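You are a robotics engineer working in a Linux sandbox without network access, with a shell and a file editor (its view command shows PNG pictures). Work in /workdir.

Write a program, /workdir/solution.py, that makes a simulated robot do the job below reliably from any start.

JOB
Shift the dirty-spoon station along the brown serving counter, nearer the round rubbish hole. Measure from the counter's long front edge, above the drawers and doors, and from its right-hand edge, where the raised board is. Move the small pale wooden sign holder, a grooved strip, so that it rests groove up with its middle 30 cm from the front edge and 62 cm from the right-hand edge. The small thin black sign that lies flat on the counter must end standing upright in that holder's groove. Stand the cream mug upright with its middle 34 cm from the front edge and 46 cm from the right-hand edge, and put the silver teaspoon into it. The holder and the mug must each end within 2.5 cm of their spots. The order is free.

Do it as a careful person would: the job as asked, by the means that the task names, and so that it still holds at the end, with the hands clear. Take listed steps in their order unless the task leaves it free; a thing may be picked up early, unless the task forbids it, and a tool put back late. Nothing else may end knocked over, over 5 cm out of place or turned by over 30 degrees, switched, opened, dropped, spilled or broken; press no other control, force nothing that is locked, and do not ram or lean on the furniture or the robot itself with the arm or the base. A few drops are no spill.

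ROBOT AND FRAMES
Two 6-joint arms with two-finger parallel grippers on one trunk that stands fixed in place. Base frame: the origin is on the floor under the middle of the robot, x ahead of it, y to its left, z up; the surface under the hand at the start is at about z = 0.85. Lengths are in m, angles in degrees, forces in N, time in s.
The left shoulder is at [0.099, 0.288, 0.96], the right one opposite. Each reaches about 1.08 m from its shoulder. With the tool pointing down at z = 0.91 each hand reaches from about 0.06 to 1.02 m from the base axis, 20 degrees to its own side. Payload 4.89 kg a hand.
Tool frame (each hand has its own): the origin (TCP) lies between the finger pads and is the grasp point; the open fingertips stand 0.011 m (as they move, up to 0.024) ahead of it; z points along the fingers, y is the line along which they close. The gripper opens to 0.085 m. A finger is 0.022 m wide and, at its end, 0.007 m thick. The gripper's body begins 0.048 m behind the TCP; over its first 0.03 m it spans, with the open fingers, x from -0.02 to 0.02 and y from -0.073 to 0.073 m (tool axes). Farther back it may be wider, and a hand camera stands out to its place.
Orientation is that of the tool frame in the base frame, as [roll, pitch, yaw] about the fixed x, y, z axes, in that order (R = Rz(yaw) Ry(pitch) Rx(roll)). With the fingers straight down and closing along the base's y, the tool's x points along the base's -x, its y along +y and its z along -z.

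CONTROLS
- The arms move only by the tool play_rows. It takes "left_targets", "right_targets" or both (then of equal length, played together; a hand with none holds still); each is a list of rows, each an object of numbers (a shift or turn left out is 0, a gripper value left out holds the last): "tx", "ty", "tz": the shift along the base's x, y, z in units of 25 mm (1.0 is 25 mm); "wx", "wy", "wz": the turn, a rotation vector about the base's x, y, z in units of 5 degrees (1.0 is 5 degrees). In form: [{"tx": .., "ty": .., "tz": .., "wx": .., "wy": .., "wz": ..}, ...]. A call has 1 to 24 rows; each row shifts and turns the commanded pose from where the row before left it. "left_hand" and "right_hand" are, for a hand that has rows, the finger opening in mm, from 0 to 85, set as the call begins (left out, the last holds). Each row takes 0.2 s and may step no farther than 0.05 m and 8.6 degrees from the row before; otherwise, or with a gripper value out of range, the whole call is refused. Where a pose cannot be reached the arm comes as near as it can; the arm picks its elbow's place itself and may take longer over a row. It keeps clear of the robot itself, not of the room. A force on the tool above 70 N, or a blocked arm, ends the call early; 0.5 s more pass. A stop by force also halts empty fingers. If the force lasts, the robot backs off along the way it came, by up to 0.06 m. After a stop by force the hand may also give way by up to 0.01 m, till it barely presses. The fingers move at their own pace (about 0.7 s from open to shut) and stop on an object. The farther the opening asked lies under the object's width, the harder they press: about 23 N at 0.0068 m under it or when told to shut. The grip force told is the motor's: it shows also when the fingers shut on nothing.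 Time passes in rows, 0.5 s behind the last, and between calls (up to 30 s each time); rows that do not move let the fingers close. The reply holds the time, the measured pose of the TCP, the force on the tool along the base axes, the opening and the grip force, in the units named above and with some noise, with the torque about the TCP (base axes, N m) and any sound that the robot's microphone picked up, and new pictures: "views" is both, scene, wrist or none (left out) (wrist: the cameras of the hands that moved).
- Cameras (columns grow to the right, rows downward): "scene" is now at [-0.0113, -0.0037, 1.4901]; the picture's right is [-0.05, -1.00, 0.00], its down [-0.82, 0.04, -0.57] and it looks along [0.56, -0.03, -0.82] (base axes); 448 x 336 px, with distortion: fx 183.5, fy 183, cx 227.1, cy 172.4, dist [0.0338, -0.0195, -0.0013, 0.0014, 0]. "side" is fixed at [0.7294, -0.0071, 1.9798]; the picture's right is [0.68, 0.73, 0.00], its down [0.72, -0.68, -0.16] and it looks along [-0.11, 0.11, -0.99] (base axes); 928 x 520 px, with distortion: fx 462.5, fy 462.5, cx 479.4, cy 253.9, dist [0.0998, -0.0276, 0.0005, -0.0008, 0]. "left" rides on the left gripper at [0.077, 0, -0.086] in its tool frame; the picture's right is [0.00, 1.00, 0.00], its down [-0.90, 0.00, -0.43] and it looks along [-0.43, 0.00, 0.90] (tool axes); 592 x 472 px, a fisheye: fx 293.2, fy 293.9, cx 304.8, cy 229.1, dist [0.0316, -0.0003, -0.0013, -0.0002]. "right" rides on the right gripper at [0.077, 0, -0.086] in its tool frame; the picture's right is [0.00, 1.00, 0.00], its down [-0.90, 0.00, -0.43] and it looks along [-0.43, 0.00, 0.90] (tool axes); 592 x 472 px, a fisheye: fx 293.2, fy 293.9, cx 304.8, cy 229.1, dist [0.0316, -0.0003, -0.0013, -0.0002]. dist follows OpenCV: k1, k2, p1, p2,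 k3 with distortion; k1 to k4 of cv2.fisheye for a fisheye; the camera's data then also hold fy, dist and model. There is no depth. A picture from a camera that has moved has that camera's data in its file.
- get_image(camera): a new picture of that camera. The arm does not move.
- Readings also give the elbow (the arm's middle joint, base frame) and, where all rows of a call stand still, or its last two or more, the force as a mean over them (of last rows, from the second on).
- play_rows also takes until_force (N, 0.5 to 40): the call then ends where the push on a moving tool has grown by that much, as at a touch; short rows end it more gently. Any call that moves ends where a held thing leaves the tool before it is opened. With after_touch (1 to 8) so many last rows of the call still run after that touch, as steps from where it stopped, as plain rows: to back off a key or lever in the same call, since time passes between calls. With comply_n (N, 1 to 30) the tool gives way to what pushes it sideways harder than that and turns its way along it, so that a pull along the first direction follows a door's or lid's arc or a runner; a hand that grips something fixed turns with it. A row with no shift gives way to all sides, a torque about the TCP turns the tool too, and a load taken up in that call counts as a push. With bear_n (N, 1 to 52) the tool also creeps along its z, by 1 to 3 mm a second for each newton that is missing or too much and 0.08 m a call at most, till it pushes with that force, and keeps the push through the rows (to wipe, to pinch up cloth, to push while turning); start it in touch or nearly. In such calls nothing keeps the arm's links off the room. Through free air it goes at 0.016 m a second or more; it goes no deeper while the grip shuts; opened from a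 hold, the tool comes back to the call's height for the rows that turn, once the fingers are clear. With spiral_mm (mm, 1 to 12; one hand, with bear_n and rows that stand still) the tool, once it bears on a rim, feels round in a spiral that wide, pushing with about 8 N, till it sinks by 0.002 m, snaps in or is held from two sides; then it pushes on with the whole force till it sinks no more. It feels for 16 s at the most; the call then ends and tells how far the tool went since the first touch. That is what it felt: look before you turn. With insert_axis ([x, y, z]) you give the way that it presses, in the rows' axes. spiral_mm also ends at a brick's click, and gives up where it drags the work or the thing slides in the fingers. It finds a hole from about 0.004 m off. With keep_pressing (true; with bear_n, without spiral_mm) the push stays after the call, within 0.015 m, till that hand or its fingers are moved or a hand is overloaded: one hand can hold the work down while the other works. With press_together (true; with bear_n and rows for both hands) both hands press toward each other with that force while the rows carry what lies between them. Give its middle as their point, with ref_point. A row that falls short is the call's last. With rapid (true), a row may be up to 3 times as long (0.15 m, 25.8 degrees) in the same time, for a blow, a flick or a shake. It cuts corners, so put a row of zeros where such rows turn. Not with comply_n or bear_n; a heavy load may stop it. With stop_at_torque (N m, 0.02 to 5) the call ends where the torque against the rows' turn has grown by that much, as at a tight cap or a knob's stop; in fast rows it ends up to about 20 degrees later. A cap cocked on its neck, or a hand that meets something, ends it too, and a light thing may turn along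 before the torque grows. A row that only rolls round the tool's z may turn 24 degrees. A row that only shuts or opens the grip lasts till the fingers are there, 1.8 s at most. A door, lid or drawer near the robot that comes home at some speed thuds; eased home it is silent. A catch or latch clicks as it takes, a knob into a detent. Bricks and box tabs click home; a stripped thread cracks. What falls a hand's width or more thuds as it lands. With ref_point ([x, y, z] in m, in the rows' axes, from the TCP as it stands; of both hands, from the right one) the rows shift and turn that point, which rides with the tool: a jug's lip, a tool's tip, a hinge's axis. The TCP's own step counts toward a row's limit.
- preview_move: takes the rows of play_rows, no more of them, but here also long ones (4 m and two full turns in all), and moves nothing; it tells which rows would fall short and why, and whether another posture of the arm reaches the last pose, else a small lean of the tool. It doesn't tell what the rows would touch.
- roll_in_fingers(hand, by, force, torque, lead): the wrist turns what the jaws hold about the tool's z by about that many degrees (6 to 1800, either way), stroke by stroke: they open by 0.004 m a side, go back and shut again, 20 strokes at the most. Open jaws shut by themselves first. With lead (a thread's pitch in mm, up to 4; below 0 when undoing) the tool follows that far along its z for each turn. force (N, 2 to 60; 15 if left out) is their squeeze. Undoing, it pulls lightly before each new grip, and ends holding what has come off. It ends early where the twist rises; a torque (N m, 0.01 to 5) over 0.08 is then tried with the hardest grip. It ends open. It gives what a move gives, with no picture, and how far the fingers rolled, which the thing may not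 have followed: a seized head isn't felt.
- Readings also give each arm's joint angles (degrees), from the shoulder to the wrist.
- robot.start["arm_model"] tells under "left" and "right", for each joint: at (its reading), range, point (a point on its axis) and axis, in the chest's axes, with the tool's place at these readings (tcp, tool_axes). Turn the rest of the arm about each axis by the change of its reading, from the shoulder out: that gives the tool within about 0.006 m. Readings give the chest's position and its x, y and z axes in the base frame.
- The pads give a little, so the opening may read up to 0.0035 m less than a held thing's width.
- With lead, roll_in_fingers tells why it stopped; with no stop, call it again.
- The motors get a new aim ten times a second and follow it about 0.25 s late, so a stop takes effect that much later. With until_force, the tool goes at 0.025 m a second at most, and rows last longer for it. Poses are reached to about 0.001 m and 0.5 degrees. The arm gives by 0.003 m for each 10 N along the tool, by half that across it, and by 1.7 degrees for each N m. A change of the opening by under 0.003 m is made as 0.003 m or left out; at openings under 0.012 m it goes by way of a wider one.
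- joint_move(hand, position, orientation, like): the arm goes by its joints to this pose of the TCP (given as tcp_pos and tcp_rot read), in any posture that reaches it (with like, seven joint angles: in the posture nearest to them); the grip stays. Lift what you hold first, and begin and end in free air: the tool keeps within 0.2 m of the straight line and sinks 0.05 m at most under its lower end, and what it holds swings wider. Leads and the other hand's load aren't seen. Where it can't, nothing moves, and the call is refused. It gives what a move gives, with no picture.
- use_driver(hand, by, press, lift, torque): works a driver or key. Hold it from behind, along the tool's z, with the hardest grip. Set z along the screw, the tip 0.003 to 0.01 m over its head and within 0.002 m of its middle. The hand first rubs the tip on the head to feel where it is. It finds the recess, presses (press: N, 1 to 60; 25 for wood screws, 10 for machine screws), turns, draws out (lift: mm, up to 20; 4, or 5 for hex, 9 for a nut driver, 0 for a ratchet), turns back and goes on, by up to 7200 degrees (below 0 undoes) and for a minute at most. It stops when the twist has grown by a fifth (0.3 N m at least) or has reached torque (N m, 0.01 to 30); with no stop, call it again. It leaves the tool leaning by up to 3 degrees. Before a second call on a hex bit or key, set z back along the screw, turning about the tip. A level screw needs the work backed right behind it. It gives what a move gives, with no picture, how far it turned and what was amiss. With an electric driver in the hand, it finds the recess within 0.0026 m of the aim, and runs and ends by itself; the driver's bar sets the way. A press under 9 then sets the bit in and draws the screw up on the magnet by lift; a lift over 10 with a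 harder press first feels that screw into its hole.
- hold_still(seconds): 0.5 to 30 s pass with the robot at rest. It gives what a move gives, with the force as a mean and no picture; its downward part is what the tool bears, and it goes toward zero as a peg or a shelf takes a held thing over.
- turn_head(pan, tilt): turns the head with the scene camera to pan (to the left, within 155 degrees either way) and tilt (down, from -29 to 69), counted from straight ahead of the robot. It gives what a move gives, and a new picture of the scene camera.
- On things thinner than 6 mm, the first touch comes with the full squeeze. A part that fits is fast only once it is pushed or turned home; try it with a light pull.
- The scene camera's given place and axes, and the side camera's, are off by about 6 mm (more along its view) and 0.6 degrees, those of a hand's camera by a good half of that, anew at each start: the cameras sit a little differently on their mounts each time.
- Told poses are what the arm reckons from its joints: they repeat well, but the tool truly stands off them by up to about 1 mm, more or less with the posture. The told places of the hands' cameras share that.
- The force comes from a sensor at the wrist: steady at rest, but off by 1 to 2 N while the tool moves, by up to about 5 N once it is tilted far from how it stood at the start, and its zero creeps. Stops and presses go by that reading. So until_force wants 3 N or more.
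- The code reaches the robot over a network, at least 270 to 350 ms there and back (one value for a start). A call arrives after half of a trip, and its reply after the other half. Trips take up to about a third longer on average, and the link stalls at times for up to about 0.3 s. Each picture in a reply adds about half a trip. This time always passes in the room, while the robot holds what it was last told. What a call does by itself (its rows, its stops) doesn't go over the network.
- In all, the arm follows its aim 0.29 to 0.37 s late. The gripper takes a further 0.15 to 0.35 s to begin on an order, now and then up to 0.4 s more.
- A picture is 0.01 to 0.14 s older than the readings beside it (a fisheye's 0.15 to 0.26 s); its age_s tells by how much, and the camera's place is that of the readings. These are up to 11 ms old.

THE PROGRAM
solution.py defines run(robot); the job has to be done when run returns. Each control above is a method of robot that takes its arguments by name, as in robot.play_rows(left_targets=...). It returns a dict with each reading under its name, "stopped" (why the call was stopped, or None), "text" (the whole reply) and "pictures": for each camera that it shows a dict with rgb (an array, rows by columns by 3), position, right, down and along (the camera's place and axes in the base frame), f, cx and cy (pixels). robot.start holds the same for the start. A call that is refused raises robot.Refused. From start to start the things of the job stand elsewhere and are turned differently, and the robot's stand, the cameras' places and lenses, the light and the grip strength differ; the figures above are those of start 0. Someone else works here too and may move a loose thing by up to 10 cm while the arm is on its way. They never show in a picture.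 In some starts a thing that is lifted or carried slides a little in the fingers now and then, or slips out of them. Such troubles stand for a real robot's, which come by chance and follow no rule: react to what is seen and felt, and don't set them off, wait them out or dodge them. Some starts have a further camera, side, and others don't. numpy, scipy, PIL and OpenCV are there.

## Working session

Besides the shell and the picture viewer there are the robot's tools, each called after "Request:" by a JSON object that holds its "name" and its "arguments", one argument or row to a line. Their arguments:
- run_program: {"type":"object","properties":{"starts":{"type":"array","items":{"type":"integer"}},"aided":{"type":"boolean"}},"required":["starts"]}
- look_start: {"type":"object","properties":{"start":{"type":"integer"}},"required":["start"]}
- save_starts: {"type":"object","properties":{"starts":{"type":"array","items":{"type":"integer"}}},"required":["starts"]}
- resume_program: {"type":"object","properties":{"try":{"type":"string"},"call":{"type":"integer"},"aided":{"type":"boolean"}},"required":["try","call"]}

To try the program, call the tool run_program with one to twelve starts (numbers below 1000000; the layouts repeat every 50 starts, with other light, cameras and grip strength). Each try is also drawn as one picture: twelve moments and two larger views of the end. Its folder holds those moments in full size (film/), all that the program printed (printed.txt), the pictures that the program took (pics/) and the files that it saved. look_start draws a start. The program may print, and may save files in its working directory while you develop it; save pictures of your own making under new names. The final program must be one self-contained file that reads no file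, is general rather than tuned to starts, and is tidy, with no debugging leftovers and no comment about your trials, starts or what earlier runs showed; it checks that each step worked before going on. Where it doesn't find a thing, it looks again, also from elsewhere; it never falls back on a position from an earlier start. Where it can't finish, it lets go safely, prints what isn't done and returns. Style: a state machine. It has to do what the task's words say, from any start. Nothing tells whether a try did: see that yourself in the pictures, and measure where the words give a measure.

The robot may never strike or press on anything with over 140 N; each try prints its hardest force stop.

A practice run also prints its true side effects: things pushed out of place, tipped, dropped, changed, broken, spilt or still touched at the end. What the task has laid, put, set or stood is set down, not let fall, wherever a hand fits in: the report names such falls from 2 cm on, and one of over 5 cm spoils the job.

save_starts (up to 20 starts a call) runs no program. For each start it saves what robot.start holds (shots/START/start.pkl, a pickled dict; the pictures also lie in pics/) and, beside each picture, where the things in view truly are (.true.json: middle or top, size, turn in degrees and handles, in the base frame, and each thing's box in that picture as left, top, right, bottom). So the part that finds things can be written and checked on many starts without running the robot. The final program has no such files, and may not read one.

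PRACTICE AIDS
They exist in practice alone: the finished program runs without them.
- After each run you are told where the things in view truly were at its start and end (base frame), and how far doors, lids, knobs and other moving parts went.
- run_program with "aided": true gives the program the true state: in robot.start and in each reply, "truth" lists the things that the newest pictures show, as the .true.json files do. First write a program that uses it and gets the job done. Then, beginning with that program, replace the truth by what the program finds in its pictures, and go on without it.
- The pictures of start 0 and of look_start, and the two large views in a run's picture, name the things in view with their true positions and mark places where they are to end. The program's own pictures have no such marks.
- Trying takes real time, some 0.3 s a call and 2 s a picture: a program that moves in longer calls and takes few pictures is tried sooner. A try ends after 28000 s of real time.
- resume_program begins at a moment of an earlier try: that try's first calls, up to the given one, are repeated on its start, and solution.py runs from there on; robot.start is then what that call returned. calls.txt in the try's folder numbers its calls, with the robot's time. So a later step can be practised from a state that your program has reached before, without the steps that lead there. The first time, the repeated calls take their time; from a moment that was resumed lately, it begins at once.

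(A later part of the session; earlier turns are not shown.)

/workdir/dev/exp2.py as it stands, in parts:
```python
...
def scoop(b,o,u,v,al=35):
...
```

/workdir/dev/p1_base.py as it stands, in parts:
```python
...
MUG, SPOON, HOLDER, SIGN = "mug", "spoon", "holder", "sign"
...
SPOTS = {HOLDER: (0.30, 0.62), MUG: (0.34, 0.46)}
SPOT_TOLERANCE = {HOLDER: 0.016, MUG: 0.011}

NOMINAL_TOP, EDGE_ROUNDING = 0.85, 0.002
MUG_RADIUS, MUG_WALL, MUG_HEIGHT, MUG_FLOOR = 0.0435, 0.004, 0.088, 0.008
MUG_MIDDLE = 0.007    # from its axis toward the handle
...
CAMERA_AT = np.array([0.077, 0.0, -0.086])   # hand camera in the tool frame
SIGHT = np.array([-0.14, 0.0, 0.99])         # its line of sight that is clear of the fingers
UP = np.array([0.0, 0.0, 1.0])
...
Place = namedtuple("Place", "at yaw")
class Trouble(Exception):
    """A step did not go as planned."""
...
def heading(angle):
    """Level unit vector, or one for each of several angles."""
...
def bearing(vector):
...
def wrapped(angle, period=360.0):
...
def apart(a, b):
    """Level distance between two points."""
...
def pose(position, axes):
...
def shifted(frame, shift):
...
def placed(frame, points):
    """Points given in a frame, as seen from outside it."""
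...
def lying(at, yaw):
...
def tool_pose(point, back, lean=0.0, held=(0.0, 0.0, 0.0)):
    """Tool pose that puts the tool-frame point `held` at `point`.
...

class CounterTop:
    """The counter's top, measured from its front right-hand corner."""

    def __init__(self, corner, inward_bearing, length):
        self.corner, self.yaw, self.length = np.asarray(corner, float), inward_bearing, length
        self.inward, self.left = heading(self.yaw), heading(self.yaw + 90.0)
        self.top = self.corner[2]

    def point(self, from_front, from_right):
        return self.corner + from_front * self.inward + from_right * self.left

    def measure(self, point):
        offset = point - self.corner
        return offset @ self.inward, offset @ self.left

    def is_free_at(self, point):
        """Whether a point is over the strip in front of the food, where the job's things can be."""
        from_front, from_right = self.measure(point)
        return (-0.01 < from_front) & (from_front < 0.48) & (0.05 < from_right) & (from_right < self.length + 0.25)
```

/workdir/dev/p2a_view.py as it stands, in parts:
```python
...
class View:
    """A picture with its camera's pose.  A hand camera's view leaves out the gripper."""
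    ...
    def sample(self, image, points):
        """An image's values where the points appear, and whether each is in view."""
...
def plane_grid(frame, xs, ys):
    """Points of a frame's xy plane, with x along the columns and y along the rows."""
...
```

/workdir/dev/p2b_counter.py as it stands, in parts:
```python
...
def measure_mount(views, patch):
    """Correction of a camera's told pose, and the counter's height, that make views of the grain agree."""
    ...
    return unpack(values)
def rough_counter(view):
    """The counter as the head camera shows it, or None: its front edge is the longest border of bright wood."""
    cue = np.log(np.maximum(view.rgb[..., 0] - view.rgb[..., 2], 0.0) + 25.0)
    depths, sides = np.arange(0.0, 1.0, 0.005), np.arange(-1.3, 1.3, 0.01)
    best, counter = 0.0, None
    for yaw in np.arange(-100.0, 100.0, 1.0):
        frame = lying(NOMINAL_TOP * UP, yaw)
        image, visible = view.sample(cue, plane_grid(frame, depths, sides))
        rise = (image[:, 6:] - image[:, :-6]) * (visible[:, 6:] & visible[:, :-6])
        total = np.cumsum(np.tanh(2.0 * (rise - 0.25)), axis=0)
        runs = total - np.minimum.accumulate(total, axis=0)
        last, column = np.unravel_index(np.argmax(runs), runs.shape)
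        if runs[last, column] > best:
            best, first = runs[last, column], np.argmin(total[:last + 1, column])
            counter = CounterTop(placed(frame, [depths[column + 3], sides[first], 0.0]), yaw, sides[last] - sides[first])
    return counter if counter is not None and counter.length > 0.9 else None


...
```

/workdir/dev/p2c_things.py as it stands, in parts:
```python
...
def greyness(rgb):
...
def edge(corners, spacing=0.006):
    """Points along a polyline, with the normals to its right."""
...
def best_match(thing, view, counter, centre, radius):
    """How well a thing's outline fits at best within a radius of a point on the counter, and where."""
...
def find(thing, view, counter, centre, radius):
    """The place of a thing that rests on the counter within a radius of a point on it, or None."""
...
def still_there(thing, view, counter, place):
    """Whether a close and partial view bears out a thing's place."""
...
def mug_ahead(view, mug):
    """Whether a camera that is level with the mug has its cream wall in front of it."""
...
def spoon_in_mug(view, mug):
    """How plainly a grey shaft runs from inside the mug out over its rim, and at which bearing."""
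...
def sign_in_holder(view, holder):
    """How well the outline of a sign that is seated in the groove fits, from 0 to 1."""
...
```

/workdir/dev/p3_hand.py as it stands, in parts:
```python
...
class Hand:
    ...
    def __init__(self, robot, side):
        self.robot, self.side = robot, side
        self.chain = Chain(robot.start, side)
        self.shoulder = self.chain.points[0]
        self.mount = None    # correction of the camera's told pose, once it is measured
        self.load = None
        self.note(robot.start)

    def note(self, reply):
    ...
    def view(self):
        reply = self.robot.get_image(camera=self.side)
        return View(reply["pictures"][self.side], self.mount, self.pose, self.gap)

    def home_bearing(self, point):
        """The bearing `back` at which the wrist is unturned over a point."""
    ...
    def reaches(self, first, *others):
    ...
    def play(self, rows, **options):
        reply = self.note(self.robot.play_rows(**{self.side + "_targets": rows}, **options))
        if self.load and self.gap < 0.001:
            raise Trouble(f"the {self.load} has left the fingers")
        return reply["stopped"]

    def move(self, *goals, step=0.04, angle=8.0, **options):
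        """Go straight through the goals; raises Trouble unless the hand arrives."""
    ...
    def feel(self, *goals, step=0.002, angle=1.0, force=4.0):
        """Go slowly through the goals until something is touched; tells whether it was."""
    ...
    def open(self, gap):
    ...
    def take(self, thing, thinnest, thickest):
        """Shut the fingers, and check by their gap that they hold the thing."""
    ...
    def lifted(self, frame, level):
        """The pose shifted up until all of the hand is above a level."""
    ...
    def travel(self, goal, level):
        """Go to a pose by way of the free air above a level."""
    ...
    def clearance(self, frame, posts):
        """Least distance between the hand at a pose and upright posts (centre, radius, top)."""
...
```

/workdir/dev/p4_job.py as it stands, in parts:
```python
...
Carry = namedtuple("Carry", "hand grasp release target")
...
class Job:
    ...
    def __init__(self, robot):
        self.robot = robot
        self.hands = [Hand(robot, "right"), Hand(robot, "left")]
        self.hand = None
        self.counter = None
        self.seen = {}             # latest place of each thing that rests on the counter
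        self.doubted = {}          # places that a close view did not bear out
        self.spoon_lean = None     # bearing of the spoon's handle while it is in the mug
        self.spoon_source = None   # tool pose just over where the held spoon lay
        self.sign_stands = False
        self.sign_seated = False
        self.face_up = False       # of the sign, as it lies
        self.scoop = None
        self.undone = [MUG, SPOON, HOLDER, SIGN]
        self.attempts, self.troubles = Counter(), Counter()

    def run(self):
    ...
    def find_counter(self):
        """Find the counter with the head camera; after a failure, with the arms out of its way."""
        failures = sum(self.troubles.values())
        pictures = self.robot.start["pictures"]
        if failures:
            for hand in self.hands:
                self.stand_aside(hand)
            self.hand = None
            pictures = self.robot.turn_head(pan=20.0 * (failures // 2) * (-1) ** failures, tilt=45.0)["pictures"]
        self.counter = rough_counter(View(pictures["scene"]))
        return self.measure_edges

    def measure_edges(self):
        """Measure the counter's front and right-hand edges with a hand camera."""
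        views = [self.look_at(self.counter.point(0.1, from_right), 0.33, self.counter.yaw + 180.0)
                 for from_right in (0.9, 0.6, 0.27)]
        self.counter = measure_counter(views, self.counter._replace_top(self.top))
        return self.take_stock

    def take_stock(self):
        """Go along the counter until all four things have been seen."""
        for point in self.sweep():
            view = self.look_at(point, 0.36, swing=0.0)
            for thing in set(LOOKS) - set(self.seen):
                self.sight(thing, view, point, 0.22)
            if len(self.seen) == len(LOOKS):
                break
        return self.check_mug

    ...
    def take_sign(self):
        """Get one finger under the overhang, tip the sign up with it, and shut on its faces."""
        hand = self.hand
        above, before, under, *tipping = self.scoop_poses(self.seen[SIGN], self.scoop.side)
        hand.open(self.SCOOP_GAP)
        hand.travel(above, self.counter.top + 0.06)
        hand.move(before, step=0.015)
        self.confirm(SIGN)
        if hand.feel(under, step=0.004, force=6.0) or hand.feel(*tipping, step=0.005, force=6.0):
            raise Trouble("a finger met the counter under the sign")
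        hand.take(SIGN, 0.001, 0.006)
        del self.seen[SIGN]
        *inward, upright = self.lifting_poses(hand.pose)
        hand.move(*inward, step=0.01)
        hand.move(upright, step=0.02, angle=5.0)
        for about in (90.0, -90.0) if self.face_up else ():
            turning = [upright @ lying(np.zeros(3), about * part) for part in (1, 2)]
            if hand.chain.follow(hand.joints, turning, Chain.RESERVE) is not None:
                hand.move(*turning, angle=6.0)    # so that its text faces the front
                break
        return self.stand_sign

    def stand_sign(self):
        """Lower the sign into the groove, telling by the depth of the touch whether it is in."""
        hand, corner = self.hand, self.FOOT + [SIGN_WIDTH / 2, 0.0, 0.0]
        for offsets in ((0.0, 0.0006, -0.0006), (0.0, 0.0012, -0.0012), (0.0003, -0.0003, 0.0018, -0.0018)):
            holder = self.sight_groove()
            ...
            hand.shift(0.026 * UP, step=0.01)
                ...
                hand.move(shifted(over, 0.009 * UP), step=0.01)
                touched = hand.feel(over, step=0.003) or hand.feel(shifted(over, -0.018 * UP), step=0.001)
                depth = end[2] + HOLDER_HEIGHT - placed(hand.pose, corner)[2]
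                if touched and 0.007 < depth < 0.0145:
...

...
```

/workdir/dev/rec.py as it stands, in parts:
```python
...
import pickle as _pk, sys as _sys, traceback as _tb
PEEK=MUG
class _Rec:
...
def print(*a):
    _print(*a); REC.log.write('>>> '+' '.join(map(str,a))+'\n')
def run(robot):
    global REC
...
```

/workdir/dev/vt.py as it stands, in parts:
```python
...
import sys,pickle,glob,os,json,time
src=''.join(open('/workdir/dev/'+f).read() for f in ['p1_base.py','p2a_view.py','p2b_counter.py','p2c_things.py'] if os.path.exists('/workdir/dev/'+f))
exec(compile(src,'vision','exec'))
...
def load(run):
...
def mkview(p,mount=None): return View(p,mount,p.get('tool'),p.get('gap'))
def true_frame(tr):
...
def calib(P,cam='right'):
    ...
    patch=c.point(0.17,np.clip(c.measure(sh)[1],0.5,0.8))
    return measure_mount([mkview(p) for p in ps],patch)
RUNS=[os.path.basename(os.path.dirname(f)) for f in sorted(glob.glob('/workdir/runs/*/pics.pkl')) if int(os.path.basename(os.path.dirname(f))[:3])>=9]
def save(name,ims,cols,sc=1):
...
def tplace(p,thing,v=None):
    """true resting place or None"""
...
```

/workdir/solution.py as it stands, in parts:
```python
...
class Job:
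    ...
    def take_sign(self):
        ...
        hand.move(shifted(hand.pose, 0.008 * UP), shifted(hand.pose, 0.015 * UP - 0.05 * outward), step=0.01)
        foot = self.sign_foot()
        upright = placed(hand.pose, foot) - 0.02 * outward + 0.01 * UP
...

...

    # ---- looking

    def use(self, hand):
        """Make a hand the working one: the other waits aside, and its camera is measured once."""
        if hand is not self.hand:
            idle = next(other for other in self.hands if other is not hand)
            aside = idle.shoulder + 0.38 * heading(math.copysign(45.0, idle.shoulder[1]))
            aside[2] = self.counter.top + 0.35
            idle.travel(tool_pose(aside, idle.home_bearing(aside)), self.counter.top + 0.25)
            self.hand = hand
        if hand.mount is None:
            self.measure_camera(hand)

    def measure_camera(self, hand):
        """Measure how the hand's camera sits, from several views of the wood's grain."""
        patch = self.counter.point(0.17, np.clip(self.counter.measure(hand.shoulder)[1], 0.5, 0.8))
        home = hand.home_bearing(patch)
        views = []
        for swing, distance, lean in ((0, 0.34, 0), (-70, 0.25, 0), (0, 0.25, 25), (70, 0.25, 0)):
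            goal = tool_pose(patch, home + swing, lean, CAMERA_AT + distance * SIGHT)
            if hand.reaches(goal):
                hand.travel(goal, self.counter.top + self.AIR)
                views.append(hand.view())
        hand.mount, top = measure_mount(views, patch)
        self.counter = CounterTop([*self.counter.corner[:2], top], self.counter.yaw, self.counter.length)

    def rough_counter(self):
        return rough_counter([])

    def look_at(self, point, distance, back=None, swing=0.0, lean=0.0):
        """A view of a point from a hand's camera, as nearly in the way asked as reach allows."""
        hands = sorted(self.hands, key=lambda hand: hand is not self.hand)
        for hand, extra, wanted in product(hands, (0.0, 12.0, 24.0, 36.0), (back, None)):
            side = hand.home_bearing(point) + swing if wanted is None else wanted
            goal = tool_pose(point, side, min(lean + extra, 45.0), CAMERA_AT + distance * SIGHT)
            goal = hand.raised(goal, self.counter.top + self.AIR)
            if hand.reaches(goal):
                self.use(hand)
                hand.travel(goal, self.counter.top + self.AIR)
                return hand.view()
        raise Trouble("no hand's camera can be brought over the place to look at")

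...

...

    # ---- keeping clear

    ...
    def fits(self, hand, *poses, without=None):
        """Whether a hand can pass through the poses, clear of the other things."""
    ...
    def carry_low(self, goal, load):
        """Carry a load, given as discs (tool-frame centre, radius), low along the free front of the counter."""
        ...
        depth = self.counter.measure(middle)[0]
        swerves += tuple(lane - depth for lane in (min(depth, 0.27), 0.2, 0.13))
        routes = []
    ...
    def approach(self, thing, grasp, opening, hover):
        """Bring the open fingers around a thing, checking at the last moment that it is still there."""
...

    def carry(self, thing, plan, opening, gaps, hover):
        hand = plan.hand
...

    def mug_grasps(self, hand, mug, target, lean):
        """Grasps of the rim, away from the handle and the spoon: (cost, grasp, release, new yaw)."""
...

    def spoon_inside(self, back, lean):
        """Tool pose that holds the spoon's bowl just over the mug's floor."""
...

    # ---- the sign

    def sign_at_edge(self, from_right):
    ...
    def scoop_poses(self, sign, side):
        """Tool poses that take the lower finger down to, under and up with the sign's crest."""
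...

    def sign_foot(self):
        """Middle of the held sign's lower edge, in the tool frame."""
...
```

```bash
cd /workdir/dev; python3 - <<'E'
s=open('p4_job.py').read()
old=open('p4_job.aided.bak').read()
s=s.replace("        self.counter = None\n        self.seen","        self.counter, self.top = None, NOMINAL_TOP\n        self.seen")
s=s.replace('rough_counter(View(pictures["scene"]))','rough_counter(View(pictures["scene"]), self.top)')
s=s.replace('self.counter._replace_top(self.top)','self.counter')
s=s.replace('''                touched = hand.feel(over, step=0.003) or hand.feel(shifted(over, -0.018 * UP), step=0.001)
''','''                touched = hand.feel(over)
                if not touched:
                    hand.move(over)    # takes out what the last move left of its error
                    touched = hand.feel(shifted(over, -0.018 * UP), step=0.001)
''')
s=s.replace('self.look_at(point, 0.36, swing=0.0)','self.look_at(point, 0.36)')
s+='''    # ---- looking

    def variant(self):
        """0, 1 or -1, changing with each trouble, so that a second try is not the same as the first."""
        return (0, 1, -1)[sum(self.troubles.values()) % 3]

    def stand_aside(self, hand):
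        aside = hand.shoulder + 0.38 * heading(math.copysign(45.0, hand.shoulder[1]))
        aside[2] = self.top + 0.35
        hand.travel(tool_pose(aside, hand.home_bearing(aside)), self.top + 0.25)

    def use(self, hand):
        """Make a hand the working one: the other waits aside, and its camera is measured once."""
        if hand is not self.hand:
            self.stand_aside(next(other for other in self.hands if other is not hand))
            self.hand = hand
        if hand.mount is None:
            self.measure_camera(hand)

    def measure_camera(self, hand):
        """Measure how the hand's camera sits, and the counter's height, from several views of the wood."""
        from_right = np.clip(self.counter.measure(hand.shoulder)[1], 0.5, 0.8) + 0.06 * self.variant()
        patch = self.counter.point(0.17, from_right)
        views = []
        for swing, distance, lean in ((0, 0.34, 0), (-70, 0.25, 0), (0, 0.25, 25), (70, 0.25, 0)):
            goal = tool_pose(patch, hand.home_bearing(patch) + swing, lean, CAMERA_AT + distance * SIGHT)
            if hand.reaches(goal):
                hand.travel(goal, self.top + self.AIR)
                views.append(hand.view())
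        hand.mount, self.top = measure_mount(views, patch)
        self.counter.corner[2] = self.top

    def look_at(self, point, distance, back=None, swing=0.0, lean=0.0):
        """A view of a point from a hand's camera, as nearly in the way asked as reach allows."""
        hands = sorted(self.hands, key=lambda hand: hand is not self.hand)
        for extra, hand in [*product((0.0, 12.0), hands[:1]), *product((0.0, 12.0), hands[1:]),
                            *product((24.0, 36.0), hands)]:
            home = hand.home_bearing(point)
            for side in [home + swing, home] if back is None else [back, (back + wrapped(home - back) / 2)]:
                goal = tool_pose(point, side, min(lean + extra, 45.0), CAMERA_AT + distance * SIGHT)
                goal = hand.lifted(goal, self.top + self.AIR)
                if hand.reaches(goal):
                    self.use(hand)
                    hand.travel(goal, self.top + self.AIR)
                    return hand.view()
        raise Trouble("no hand's camera can be brought over the place to look at")

    def look_over(self, thing, at, swing):
        """A close view of a thing from above."""
        point, distance = (at + MUG_HEIGHT * UP, 0.2) if thing == MUG else (at, 0.27)
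        return self.look_at(point, distance, swing=swing)

    def sweep(self):
        """Points from which the free strip of the counter can be overlooked."""
        return [self.counter.point(0.23, from_right) for from_right in (0.42, 0.68, 0.94, 1.15)]

    def sight(self, thing, view, centre, radius):
        place = find(thing, view, self.counter, centre, radius)
        if place is not None:
            self.seen[thing] = place
        return place

    def locate(self, thing):
        """Find a thing: where it was last seen, then all along the counter, from several sides."""
        last, swing = self.seen.pop(thing, None), 30.0 * self.variant()
        hints = [] if last is None else [(last.at, True, turned) for turned in (swing, 30.0 - 2 * swing)]
        hints += [(point, False, turned) for turned in (swing, swing - 35.0) for point in self.sweep()]
        for point, close, turned in hints:
            view = self.look_over(thing, point, turned) if close else self.look_at(point, 0.36, swing=turned)
            place = find(thing, view, self.counter, point, 0.16 if close else 0.28)
            if place is not None and not (close and apart(place.at, point) < 0.03):
                place = find(thing, self.look_over(thing, place.at, turned), self.counter, place.at, 0.12)
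            if place is not None:
                self.seen[thing] = place
                return place
        raise Trouble(f"the {thing} is nowhere to be seen")

    def confirm(self, thing, from_beside=False):
        """Check from where the hand is that a thing has not been moved since it was located.

        A doubt that a second look from above has already cleared is not raised again.
        """
        place, view = self.seen[thing], self.hand.view()
        if mug_ahead(view, place) if from_beside else still_there(thing, view, self.counter, place):
            return
        doubted, self.doubted[thing] = self.doubted.get(thing), place
        if doubted is None or apart(doubted.at, place.at) > 0.004:
            raise Trouble(f"the {thing} is no longer where it was seen")

    def inspect_groove(self):
        """Look at the holder from the front, for a sign that stands in it."""
        holder = self.seen[HOLDER]
        fit = sign_in_holder(self.look_at(holder.at, 0.26, self.facing(holder), lean=25.0), holder)
        self.sign_stands, self.sign_seated = fit > 0.25, fit > 0.58

    def on_spot(self, thing):
        return apart(middle_of(thing, self.seen[thing]), self.counter.point(*SPOTS[thing])) < SPOT_TOLERANCE[thing]

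    def facing(self, holder):
        """Bearing of the holder's long side that is turned to the front edge."""
        outward = self.counter.yaw + 180.0
        return outward + wrapped(holder.yaw + 90.0 - outward, 180.0)

'''
rest=old[old.index('    # ---- keeping clear'):]
def rep(a,b):
    global rest
    assert a in rest,a
    rest=rest.replace(a,b)
rep('(min(depth, 0.27), 0.2, 0.13)','(min(depth, 0.29), 0.2, 0.13)')
a=rest.index('    def carry(self'); b=rest.index('    def mug_grasps')
rest=rest[:a]+'''    def carry(self, thing, grasps, opening, gaps, hover, lift):
        hand, grasp, release, target = self.plan_carry(thing, grasps)
        self.use(hand)
        self.approach(thing, grasp, opening, hover)
        hand.take(thing, *gaps)
        centre = placed(np.linalg.inv(hand.pose), self.seen[thing].at)
        hand.shift(lift * UP, step=0.007)
        self.seen[thing] = target
        self.carry_low(shifted(release, lift * UP), [(centre, 0.06 if thing == MUG else 0.05)])
        if not hand.feel(shifted(release, -0.012 * UP)):
            raise Trouble(f"the {thing} found no counter under it")
        hand.open(opening)
        hand.shift(0.05 * UP)

    def plan_carry(self, thing, grasps):
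        """The most upright grasp that takes a thing to its spot, or else part of the way there."""
        place, spot = self.seen[thing], self.counter.point(*SPOTS[thing])
        from_right = (self.counter.measure(place.at)[1] + SPOTS[thing][1]) / 2
        stops = [self.counter.point(from_front, from_right + aside)
                 for from_front, aside in product((0.31, 0.25), (0.0, 0.06, -0.06))]
        stops = [stop for stop in stops if apart(stop, spot) < apart(place.at, spot) - 0.1
                 and all(apart(stop, other.at) > 0.12 for name, other in self.seen.items() if name != thing)]
        for target, hand, lean in product([spot, *stops], self.hands, (0.0, 12.0, 22.0)):
            fitting = {}
            for _, grasp, release, yaw in sorted(grasps(hand, place, target, lean), key=lambda option: option[0]):
                for frame in (release, grasp):
                    if frame.tobytes() not in fitting:
                        fitting[frame.tobytes()] = self.fits(hand, shifted(frame, 0.055 * UP), frame, without=thing)
                    if not fitting[frame.tobytes()]:
                        break
                else:
                    shift = target - middle_of(thing, Place(target, yaw))
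                    return Carry(hand, grasp, shifted(release, shift), Place(target + shift, yaw))
        raise Trouble(f"no hand can take the {thing} toward its spot")

'''+rest[b:]
a=rest.index('    def spoon_inside'); b=rest.index('    # ---- the sign')
rest=rest[:a]+'''    def spoon_inside(self, back):
        """Tool pose that holds the spoon's bowl just over the mug's floor."""
        tip = self.seen[MUG].at + 0.017 * heading(back) + (MUG_FLOOR + 0.005) * UP
        return tool_pose(tip, back, self.SPOON_LEAN, self.BOWL)

    def spoon_bearing(self, hand):
        """The side from which a hand can lower the spoon into the mug, or None."""
        posts = self.posts()[1:]
        for room, swing in product((0.02, 0.004), (0.0, -15.0, 15.0, -30.0, 30.0, -45.0, 45.0)):
            back = hand.home_bearing(self.seen[MUG].at) + swing
            inside = self.spoon_inside(back)
            if hand.clearance(inside, posts) > room and hand.reaches(shifted(inside, 0.095 * UP), inside):
                return back
        return None

'''+rest[b:]
a=rest.index('    def sign_foot'); b=rest.index('def run(robot)')
rest=rest[:a]+'''    def lifting_poses(self, gripped):
        """Tool poses that bring the gripped sign in from the edge, and last stand it upright."""
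        clear = shifted(gripped, 0.015 * UP + 0.05 * self.counter.inward)
        foot = placed(clear, self.FOOT) + 0.02 * self.counter.inward + 0.01 * UP
        return [shifted(gripped, 0.008 * UP), clear, tool_pose(foot, bearing(gripped[:3, 0]), 0.0, self.FOOT)]

    def carry_sign(self, goal):
        self.carry_low(goal, [(self.FOOT + [x, 0.0, 0.0], 0.012) for x in (-0.04, 0.0, 0.04)])

    def lay_sign(self):
        """Lay the held sign back over the front edge, the way it was taken."""
        hand, sign = self.hand, self.sign_at_edge(self.scoop.from_right)
        *scooping, gripped = self.scoop_poses(sign, self.scoop.side)
        *inward, upright = self.lifting_poses(gripped)
        hand.shift(max(0.0, self.top + self.LIFT - placed(hand.pose, self.FOOT)[2]) * UP, step=0.005)
        self.carry_sign(upright)
        hand.move(*inward[::-1], step=0.015, angle=5.0)
        hand.feel(gripped)
        hand.open(self.SCOOP_GAP)
        self.seen[SIGN] = sign
        hand.move(*scooping[::-1], step=0.008)

    def groove_bearing(self, holder):
        back = bearing(self.hand.pose[:3, 0])
        return back + wrapped(holder.yaw - back, 180.0)

    def sight_groove(self):
        """Hold the sign just in front of the holder, and measure the holder from there."""
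        hand = self.hand
        for _ in range(3):
            last = self.seen[HOLDER]
            front = last.at + 0.032 * heading(self.facing(last)) + self.LIFT * UP
            goal = tool_pose(front, self.groove_bearing(last), 0.0, self.FOOT)
            if apart(goal[:3, 3], hand.pose[:3, 3]) > 0.05:
                self.carry_sign(goal)
            else:
                hand.move(goal, step=0.015)
            holder = self.sight(HOLDER, hand.view(), last.at, 0.15)
            if holder is None or not (self.on_spot(HOLDER) or self.attempts[HOLDER] > self.ATTEMPTS):
                break
            if apart(holder.at, last.at) < 0.006 and abs(wrapped(holder.yaw - last.yaw, 180.0)) < 4.0:
                return holder
        raise Trouble("the holder is not where the sign was taken")


'''+rest[b:]
rest=rest.replace('self.sign_foot()','self.FOOT')
s+=rest
s=s.replace('self.counter.top','self.top').replace('posts, top = [], self.top','posts, top = [], self.top')
open('p4_job.py','w').write(s)

s=open('p1_base.py').read()
s=s.replace('''SPOT_TOLERANCE = {HOLDER: 0.016, MUG: 0.011}
''','''SPOT_TOLERANCE = {HOLDER: 0.016, MUG: 0.011}
GOALS = {MUG: "on its spot", SPOON: "in the mug", HOLDER: "on its spot", SIGN: "standing in the holder"}
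''')
s=s.replace('''        self.corner, self.yaw, self.length = np.asarray(corner, float), inward_bearing, length
        self.inward, self.left = heading(self.yaw), heading(self.yaw + 90.0)
        self.top = self.corner[2]
''','''        self.corner, self.yaw, self.length = np.array(corner, float), inward_bearing, length
        self.inward, self.left = heading(self.yaw), heading(self.yaw + 90.0)
''')
s=s.replace('''class CounterTop:''','''def middle_of(thing, place):
    return place.at + (MUG_MIDDLE if thing == MUG else 0.0) * heading(place.yaw)


class CounterTop:''')
open('p1_base.py','w').write(s)

s=open('p2b_counter.py').read()
s=s.replace('def rough_counter(view):','def rough_counter(view, top):').replace('''as the head camera shows it, or None: its''','''as the head camera shows it: its''').replace('lying(NOMINAL_TOP * UP, yaw)','lying(top * UP, yaw)')
s=s.replace('''    return counter if counter is not None and counter.length > 0.9 else None
''','''    if counter is None or counter.length < 0.9:
        raise Trouble("the head camera does not show the counter's front edge")
    return counter
''')
open('p2b_counter.py','w').write(s)

s=open('p3_hand.py').read()
s=s.replace('''        self.load = None
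        self.note(robot.start)''','''        self.load = None
        self.last_view = None
        self.note(robot.start)''')
s=s.replace('''        return View(reply["pictures"][self.side], self.mount, self.pose, self.gap)
''','''        self.last_view = View(reply["pictures"][self.side], self.mount, self.pose, self.gap)
        return self.last_view

    def holds(self, thing):
        return self.load == thing and self.gap > 0.001
''').replace('if self.load and self.gap < 0.001:','if self.load and not self.holds(self.load):')
open('p3_hand.py','w').write(s)
E
cat > build.sh <<'E'
#!/bin/bash
cd /workdir/dev
P="p1_base.py p2a_view.py p2b_counter.py p2c_things.py p3_hand.py p4_job.py"
python3 - $1 $2 $P <<'PY'
import sys,os
mode=sys.argv[1]; parts=sys.argv[2:]
extra=[] if parts[0].startswith('p1_') else [parts.pop(0)]
if mode=='rec': parts+=['rec.py']+extra
open('../solution.py','w').write('\n\n\n'.join(open(p).read().strip('\n') for p in parts)+'\n')
PY
python3 -m py_compile ../solution.py && rm -rf ../__pycache__
python3 -m pyflakes ../solution.py 2>/dev/null | head
E
sed -i 's/^PEEK=MUG/PEEK=None/' rec.py; ./build.sh rec; wc -l ../solution.py; grep -n "^def \|^class " p2b_counter.py
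```

```text
1450 ../solution.py
3:def orangeness(rgb):
8:def woodness(rgb):
12:def measure_mount(views, patch):
51:def rough_counter(view, top):
71:def border(view, frame, xs, ys):
87:def measure_counter(views, rough):
```

```bash
cd /workdir/dev; cat > t17.py <<'E'
from vt import *
for run in RUNS:
    for i,p,v,top in views(run):
        if p['tag']!='put_spoon': continue
        pl=tplace(p,MUG,v); T=true_frame(p['truth']); pl=Place(np.array([*pl.at[:2],top]),pl.yaw)
        s,q=best_match(MUG,v,T,pl.at,0.07); print(run,i,round(s,2),round(1000*apart(q.at,pl.at),1))
E
python3 t17.py
```

```text
009_start2 24 0.74 0.3
010_start0 20 0.75 0.9
010_start20 30 0.63 0.9
010_start28 23 0.76 1.5
010_start53 20 0.76 0.6
010_start61 23 0.73 1.4
011_start55 34 0.75 1.2
011_start61 24 0.73 1.3
```

Request:
{"name": "run_program", "arguments": {
  "starts": [100,120,128,107],
  "aided": true
}}

```text
start 100: the program ran to its end; ended at 309 s after 167 calls; force stops 0; side effects: none; picture: runs/012_start100/film.png
truly, at the start (base frame, m): sign holder middle [0.512, 0.292, 0.859], turned -82.0 degrees; middle counter top top [0.813, 0.035, 0.85], turned -45.0 degrees; dirty spoons sign middle [0.418, 0.093, 0.851], turned -45.0 degrees; dirty spoons holder groove top [0.512, 0.292, 0.857], turned -82.0 degrees; dirty spoon mug middle [0.592, 0.282, 0.894], turned -3.0 degrees; teaspoon middle [0.718, -0.102, 0.855], turned 171.0 degrees; sugar sachet middle [0.458, 0.518, 0.895], turned -28.0 degrees; cinnamon sachet middle [0.472, 0.522, 0.889], turned -59.0 degrees; sweetener sachet middle [0.441, 0.529, 0.899], turned -103.0 degrees; glass milk jug middle [0.585, 0.636, 0.944], turned -62.0 degrees; cinnamon sachet middle [0.47, 0.531,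 0.89], turned -23.0 degrees; demerara sachet middle [0.461, 0.529, 0.89], turned 42.0 degrees; sweetener sachet middle [0.439, 0.528, 0.894], turned -88.0 degrees; sugar sachet middle [0.458, 0.54, 0.889], turned 16.0 degrees; sugar sachet middle [0.449, 0.508, 0.884], turned -17.0 degrees; sachet jar lid middle [0.53, 0.558, 0.877], turned to 207.0 degrees (shut 0.0, open 207.0)
truly, at the end (base frame, m): sign holder middle [0.803, -0.007, 0.859], turned -46.0 degrees; middle counter top top [0.813, 0.035, 0.85], turned -45.0 degrees; dirty spoons sign middle [0.802, -0.006, 0.896], turned -46.0 degrees; dirty spoons holder groove top [0.803, -0.007, 0.857], turned -46.0 degrees; dirty spoon mug middle [0.943, -0.093, 0.894], turned 16.0 degrees; teaspoon middle [0.961, -0.071, 0.912], turned -160.0 degrees; mini doughnut middle [0.984, 0.037, 0.876], turned 137.0 degrees; mini doughnut middle [1.027, 0.024, 0.876], turned -107.0 degrees; gingerbread biscuit middle [0.954, 0.152, 0.868], turned -67.0 degrees; gingerbread biscuit middle [0.883, 0.205, 0.872], turned -44.0 degrees; mini doughnut middle [1.015, 0.067, 0.868], turned -72.0 degrees; mini doughnut middle [1.01, 0.104, 0.886], turned 170.0 degrees; gingerbread biscuit middle [0.849, 0.231, 0.874], turned -42.0 degrees; mini doughnut middle [1.049, -0.006, 0.88], turned 14.0 degrees; stale mini doughnut middle [1.042, 0.066, 0.884]; gingerbread biscuit middle [0.938, 0.194, 0.87], turned -53.0 degrees
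truly, parts that move: sachet jar lid turns from 0 (shut) to 207 (open) degrees: 207 at the start, 207 to 207 on the way, 207 at the end; sachet jar clip turns from 0 (shut) to 150 (open) degrees: 150 at the start, 150 to 150 on the way, 150 at the end; top counter drawer slides from 0 (shut) to 380 (open) mm: 0 at the start, 0 to 0 on the way, 0 at the end
Done: the mug and the holder are on their spots, with the spoon and the sign in them.
counter [ 1.0268 -0.6596  0.85  ] 44.88 1.142

start 120: the program ran to its end; ended at 862 s after 503 calls; force stops 0; side effects: none; picture: runs/012_start120/film.png
truly, at the start (base frame, m): sign holder middle [0.768, 0.294, 0.859], turned -127.0 degrees; middle counter top top [0.8, -0.1, 0.85], turned -90.0 degrees; dirty spoons sign middle [0.561, 0.22, 0.851], turned -90.0 degrees; dirty spoons holder groove top [0.768, 0.294, 0.857], turned -127.0 degrees; dirty spoon mug middle [0.818, 0.23, 0.894], turned -48.0 degrees; teaspoon middle [0.594, -0.072, 0.855], turned -73.0 degrees
truly, at the end (base frame, m): sign holder middle [0.763, -0.121, 0.859], turned -90.0 degrees; middle counter top top [0.8, -0.1, 0.85], turned -90.0 degrees; dirty spoons sign middle [0.762, -0.119, 0.896], turned -90.0 degrees; dirty spoons holder groove top [0.763, -0.121, 0.857], turned -90.0 degrees; dirty spoon mug middle [0.802, -0.294, 0.894], turned -28.0 degrees; teaspoon middle [0.831, -0.279, 0.912], turned -174.0 degrees; mini doughnut middle [0.922, -0.22, 0.876], turned 92.0 degrees; mini doughnut middle [0.943, -0.259, 0.876], turned -152.0 degrees; gingerbread biscuit middle [0.982, -0.117, 0.868], turned -112.0 degrees; gingerbread biscuit middle [0.969, -0.029, 0.872], turned -89.0 degrees; mini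 doughnut middle [0.965, -0.221, 0.868], turned -117.0 degrees; mini doughnut middle [0.988, -0.191, 0.886], turned 125.0 degrees; gingerbread biscuit middle [0.964, 0.012, 0.874], turned -87.0 degrees; mini doughnut middle [0.938, -0.295, 0.88], turned -31.0 degrees; stale mini doughnut middle [0.983, -0.24, 0.884]; gingerbread biscuit middle [1.001, -0.076, 0.87], turned -98.0 degrees
truly, parts that move: top counter drawer slides from 0 (shut) to 380 (open) mm: 0 at the start, 0 to 0 on the way, 0 at the end; sachet jar lid turns from 0 (shut) to 207 (open) degrees: 207 at the start, 207 to 207 on the way, 207 at the end; sachet jar clip turns from 0 (shut) to 150 (open) degrees: 150 at the start, 150 to 150 on the way, 150 at the end; middle counter drawer slides from 0 (shut) to 380 (open) mm: 0 at the start, 0 to 0 on the way, 0 at the end
move_mug: the mug is no longer where it was seen
take_spoon: the spoon is nowhere to be seen
take_spoon: the spoon is nowhere to be seen
take_spoon: the spoon is nowhere to be seen
take_spoon: the spoon is nowhere to be seen
take_spoon: the spoon is nowhere to be seen
take_spoon: the spoon is nowhere to be seen
Not done: the spoon is not in the mug.
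counter [ 0.463  -0.7411  0.8488] 0.12 1.151

start 128: the program ran to its end; ended at 325 s after 180 calls; force stops 0; side effects: none; picture: runs/012_start128/film.png
truly, at the start (base frame, m): sign holder middle [0.547, 0.256, 0.859], turned -82.0 degrees; middle counter top top [0.849, 0.0, 0.85], turned -45.0 degrees; dirty spoons sign middle [0.453, 0.057, 0.851], turned -45.0 degrees; dirty spoons holder groove top [0.547, 0.256, 0.857], turned -82.0 degrees; dirty spoon mug middle [0.628, 0.246, 0.894], turned -3.0 degrees; teaspoon middle [0.682, -0.107, 0.855], turned -75.0 degrees; sugar sachet middle [0.493, 0.483, 0.895], turned -28.0 degrees; sweetener sachet middle [0.477, 0.494, 0.899], turned -103.0 degrees; sugar sachet middle [0.484, 0.473, 0.884], turned -17.0 degrees; sweetener sachet middle [0.474, 0.492, 0.894], turned -88.0 degrees; sachet jar clip middle [0.446, 0.472, 0.882], turned to 150.0 degrees (shut 0.0, open 150.0); cinnamon sachet middle [0.507, 0.487, 0.889], turned -59.0 degrees; demerara sachet middle [0.496, 0.494, 0.89], turned 42.0 degrees; sugar sachet middle [0.472, 0.485, 0.88], turned -71.0 degrees; cinnamon sachet middle [0.506, 0.495, 0.89], turned -23.0 degrees; sugar sachet middle [0.494, 0.505, 0.889], turned 16.0 degrees
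truly, at the end (base frame, m): sign holder middle [0.837, -0.044, 0.859], turned -45.0 degrees; middle counter top top [0.849, 0.0, 0.85], turned -45.0 degrees; dirty spoons sign middle [0.836, -0.043, 0.896], turned -45.0 degrees; dirty spoons holder groove top [0.837, -0.044, 0.857], turned -45.0 degrees; dirty spoon mug middle [0.984, -0.128, 0.894], turned 19.0 degrees; teaspoon middle [1.003, -0.106, 0.913], turned -165.0 degrees; mini doughnut middle [1.019, 0.001, 0.876], turned 137.0 degrees; mini doughnut middle [1.062, -0.012, 0.876], turned -107.0 degrees; gingerbread biscuit middle [0.989, 0.116, 0.868], turned -67.0 degrees; gingerbread biscuit middle [0.918, 0.17, 0.872], turned -44.0 degrees; mini doughnut middle [1.05, 0.031, 0.868], turned -72.0 degrees; mini doughnut middle [1.046, 0.069, 0.886], turned 170.0 degrees; mini doughnut middle [1.084, -0.041, 0.88], turned 14.0 degrees; gingerbread biscuit middle [0.885, 0.195, 0.874], turned -42.0 degrees; stale mini doughnut middle [1.077, 0.031, 0.884]; gingerbread biscuit middle [0.973, 0.159, 0.87], turned -53.0 degrees
truly, parts that move: sachet jar clip turns from 0 (shut) to 150 (open) degrees: 150 at the start, 150 to 150 on the way, 150 at the end; top counter drawer slides from 0 (shut) to 380 (open) mm: 0 at the start, 0 to 0 on the way, 0 at the end
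move_mug: the fingers met something on their way around the mug
Done: the mug and the holder are on their spots, with the spoon and the sign in them.
counter [ 1.0617 -0.693   0.8507] 44.97 1.146

start 107: the program ran to its end; ended at 457 s after 314 calls; force stops 0; side effects: none; picture: runs/012_start107/film.png
truly, at the start (base frame, m): sign holder middle [0.441, 0.292, 0.859], turned -82.0 degrees; middle counter top top [0.742, 0.035, 0.85], turned -45.0 degrees; dirty spoons sign middle [0.347, 0.093, 0.851], turned -45.0 degrees; dirty spoons holder groove top [0.441, 0.292, 0.857], turned -82.0 degrees; dirty spoon mug middle [0.522, 0.282, 0.894], turned -3.0 degrees; teaspoon middle [0.626, -0.102, 0.855], turned 129.0 degrees; iced doughnut middle [0.685, 0.373, 0.931]; iced doughnut middle [0.634, 0.373, 0.906], turned 165.0 degrees; sugar sachet middle [0.387, 0.518, 0.895], turned -28.0 degrees; glass milk jug middle [0.515, 0.636, 0.944], turned -62.0 degrees; cinnamon sachet middle [0.401, 0.522, 0.889], turned -59.0 degrees; cinnamon sachet middle [0.4, 0.531, 0.89], turned -23.0 degrees; sweetener sachet middle [0.371, 0.529, 0.899], turned -103.0 degrees; iced doughnut middle [0.689, 0.434, 0.904], turned -55.0 degrees; demerara sachet middle [0.39, 0.529, 0.89], turned 42.0 degrees; sweetener sachet middle [0.368, 0.528, 0.894], turned -88.0 degrees
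truly, at the end (base frame, m): sign holder middle [0.732, -0.008, 0.859], turned -45.0 degrees; middle counter top top [0.742, 0.035, 0.85], turned -45.0 degrees; dirty spoons sign middle [0.731, -0.008, 0.896], turned -45.0 degrees; dirty spoons holder groove top [0.732, -0.008, 0.857], turned -45.0 degrees; dirty spoon mug middle [0.87, -0.097, 0.894], turned 7.0 degrees; teaspoon middle [0.889, -0.077, 0.911], turned -166.0 degrees; mini doughnut middle [0.913, 0.037, 0.876], turned 137.0 degrees; mini doughnut middle [0.956, 0.024, 0.876], turned -107.0 degrees; gingerbread biscuit middle [0.883, 0.152, 0.868], turned -67.0 degrees; gingerbread biscuit middle [0.812, 0.205, 0.872], turned -44.0 degrees; mini doughnut middle [0.944, 0.067, 0.868], turned -72.0 degrees; mini doughnut middle [0.94, 0.104, 0.886], turned 170.0 degrees; mini doughnut middle [0.978, -0.006, 0.88], turned 14.0 degrees; gingerbread biscuit middle [0.779, 0.231, 0.874], turned -42.0 degrees; stale mini doughnut middle [0.971, 0.066, 0.884]; gingerbread biscuit middle [0.867, 0.194, 0.87], turned -53.0 degrees
truly, parts that move: sachet jar clip turns from 0 (shut) to 150 (open) degrees: 150 at the start, 150 to 150 on the way, 150 at the end; top counter drawer slides from 0 (shut) to 380 (open) mm: 0 at the start, 0 to 0 on the way, 0 at the end
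take_spoon: the right hand has no way to its next pose
take_spoon: the right hand has no way to its next pose
take_spoon: the right hand has no way to its next pose
take_spoon: the right hand has no way to its next pose
take_spoon: the right hand has no way to its next pose
take_spoon: the right hand has no way to its next pose
Not done: the spoon is not in the mug.
counter [ 0.9578 -0.6597  0.8504] 44.98 1.144
```

```bash
cd /workdir/dev; ls ../runs/012_start120; sed -i 's/return measure_mount(\[mkview/return measure_mount([mkview/' vt.py; cat >> vt.py <<'E'
def rv(p): return mkview(p,p.get('mount'))
def seen(p,t): return Place(*p['seen'][t])
E
cat > t18.py <<'E'
from vt import *
ims=[]
for run in sys.argv[1:]:
    P=load(run); n=0
    for i,p in enumerate(P):
        if 'check_spoon' not in p['tag'] or 'measure' in p['tag']: continue
        n+=1
        if n>4: break
        v=rv(p); q=seen(p,MUG); s=spoon_in_mug(v,q); print(run,i,np.round(s,2))
        g=np.arange(-.075,.075,.00075)
        rgb,ok=v.sample(v.rgb,plane_grid(lying(q.at+MUG_HEIGHT*UP,0),g,g[::-1]))
        ims+= [rgb*(0.5+0.5*ok[...,None]),(greyness(rgb)+5)*50]
save('d',ims,8)
E
python3 t18.py 012_start100 012_start120 012_start128 012_start107; grep -n -B8 -A6 ">>> move_mug" ../runs/012_start128/log.txt | cut -c1-260; grep -n -B6 -m1 ">>> take_spoon" ../runs/012_start107/log.txt | cut -c1-260
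```

```text
calls.txt
film
film.png
log.txt
pics
pics.pkl
printed.txt
solution.py
012_start100 27 [ 1.72 21.  ]
012_start100 39 [ 1.7 21. ]
012_start120 32 [0.29 6.  ]
012_start120 33 [0.19 9.  ]
012_start120 34 [0.17 3.  ]
012_start120 45 [0.26 9.  ]
012_start128 29 [ 0.81 18.  ]
012_start128 41 [ 0.86 18.  ]
012_start107 23 [ 0.62 15.  ]
012_start107 24 [ 0.63 15.  ]
012_start107 25 [ 0.57 15.  ]
012_start107 29 [ 0.55 15.  ]
65-65 116.2 move_mug.carry.shift.move r n4  pos[0.9699, -0.0809, 0.9878] F[-1.7, 0.0, -1.1] gap0.036 q[13, 67, 0, 17, 105, 92, 3] 
66-67 118.4 check_mug.locate.look_over.look_at.travel.move r n4  pos[0.9494, -0.1249, 1.0586] F[-1.9, 0.3, -1.6] gap0.036 q[10, 48, 0, 49, 133, 90, 0] 
67-68 check_mug.locate.look_over.look_at get_image
68-      pic 20 right holder[0.547, 0.256, 0.859] y-82.0 t0 sign[0.453, 0.057, 0.851] y-45.0 t90 mug[0.984, -0.129, 0.894] y18.0 t0 teaspoon[0.682, -0.107, 0.855] y-75.0 t0
69-70 121.5 move_mug.carry.approach.travel.move r n4  pos[0.9883, -0.1544, 0.9798] F[-1.9, 0.0, -0.1] gap0.036 q[8, 63, 0, 24, 110, 89, -3] 
70-71 move_mug.carry.approach.confirm get_image
71-      pic 21 right holder[0.547, 0.256, 0.859] y-82.0 t0 sign[0.453, 0.057, 0.851] y-45.0 t90 mug[0.984, -0.129, 0.894] y18.0 t0 teaspoon[0.682, -0.107, 0.855] y-75.0 t0
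72-72 125.3 move_mug.carry.approach.feel r n12 {'until_force': 4.0} pos[0.9884, -0.1546, 0.9443] F[-1.5, -1.1, 0.2] gap0.0364 q[8, 63, 0, 30, 115, 89, -3] stopped in row 12 (right hand): the force on the tool changed by as much as was asked; the commanded pose
73:>>> move_mug: the fingers met something on their way around the mug
74-73 126.9 recover.back_off.shift.move r n3  pos[0.9759, -0.1564, 0.9769] F[-0.7, -0.3, -0.7] gap0.036 q[8, 60, 0, 31, 113, 89, -3] 
75-74 128.3 recover.back_off.move r n2  pos[0.9756, -0.1566, 1.0089] F[-0.8, -0.4, -1.0] gap0.036 q[8, 60, 0, 26, 108, 89, -3] 
76-76 131.1 check_mug.locate.look_over.look_at.travel.move r n7  pos[0.9594, -0.1313, 1.0579] F[-1.4, -0.6, -1.5] gap0.036 q[4, 50, 0, 44, 125, 69, -31] 
77-77 check_mug.locate.look_over.look_at get_image
78-      pic 22 right holder[0.547, 0.256, 0.859] y-82.0 t0 sign[0.453, 0.057, 0.851] y-45.0 t90 mug[0.984, -0.128, 0.894] y19.0 t0 teaspoon[0.682, -0.107, 0.855] y-75.0 t0
79-79 134.8 take_spoon.locate.look_over.look_at.travel.move r n9  pos[0.7086, -0.0774, 1.0322] F[-0.6, 0.0, 0.2] gap0.036 q[17, 33, 0, 63, 96, 90, -29] 
97-94 144.7 take_spoon.locate.look_at.travel.move r n9  pos[0.4744, 0.1869, 1.1202] F[0.4, -0.1, 0.0] gap0.026 q[45, 33, 0, 50, 84, 90, 0] 
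98-95 take_spoon.locate.look_at get_image
99-      pic 28 right holder[0.441, 0.292, 0.859] y-82.0 t0 sign[0.347, 0.093, 0.851] y-45.0 t90 mug[0.87, -0.097, 0.894] y7.0 t0 teaspoon[0.889, -0.077, 0.911] y-166.0 t59
100-96 take_spoon.locate.look_at.travel PREVIEW right hand would fall short: row 2, 3 (row 2: the arm would meet the other arm; short by 0.027 m and 2.0 degrees; no clear posture reaches the last pose from here; it does with the tool turned by [14.
101-97 take_spoon.locate.look_at.travel PREVIEW right hand would fall short: row 3, 4 (row 3: the arm would meet the other arm; short by 0.027 m and 2.0 degrees; no clear posture reaches the last pose from here; it does with the tool turned by [14.
102-98 take_spoon.locate.look_at.travel PREVIEW right hand would fall short: row 5, 6 (row 5: the arm would meet the other arm; short by 0.027 m and 2.0 degrees; no clear posture reaches the last pose from here; it does with the tool turned by [14.
103:>>> take_spoon: the right hand has no way to its next pose
```

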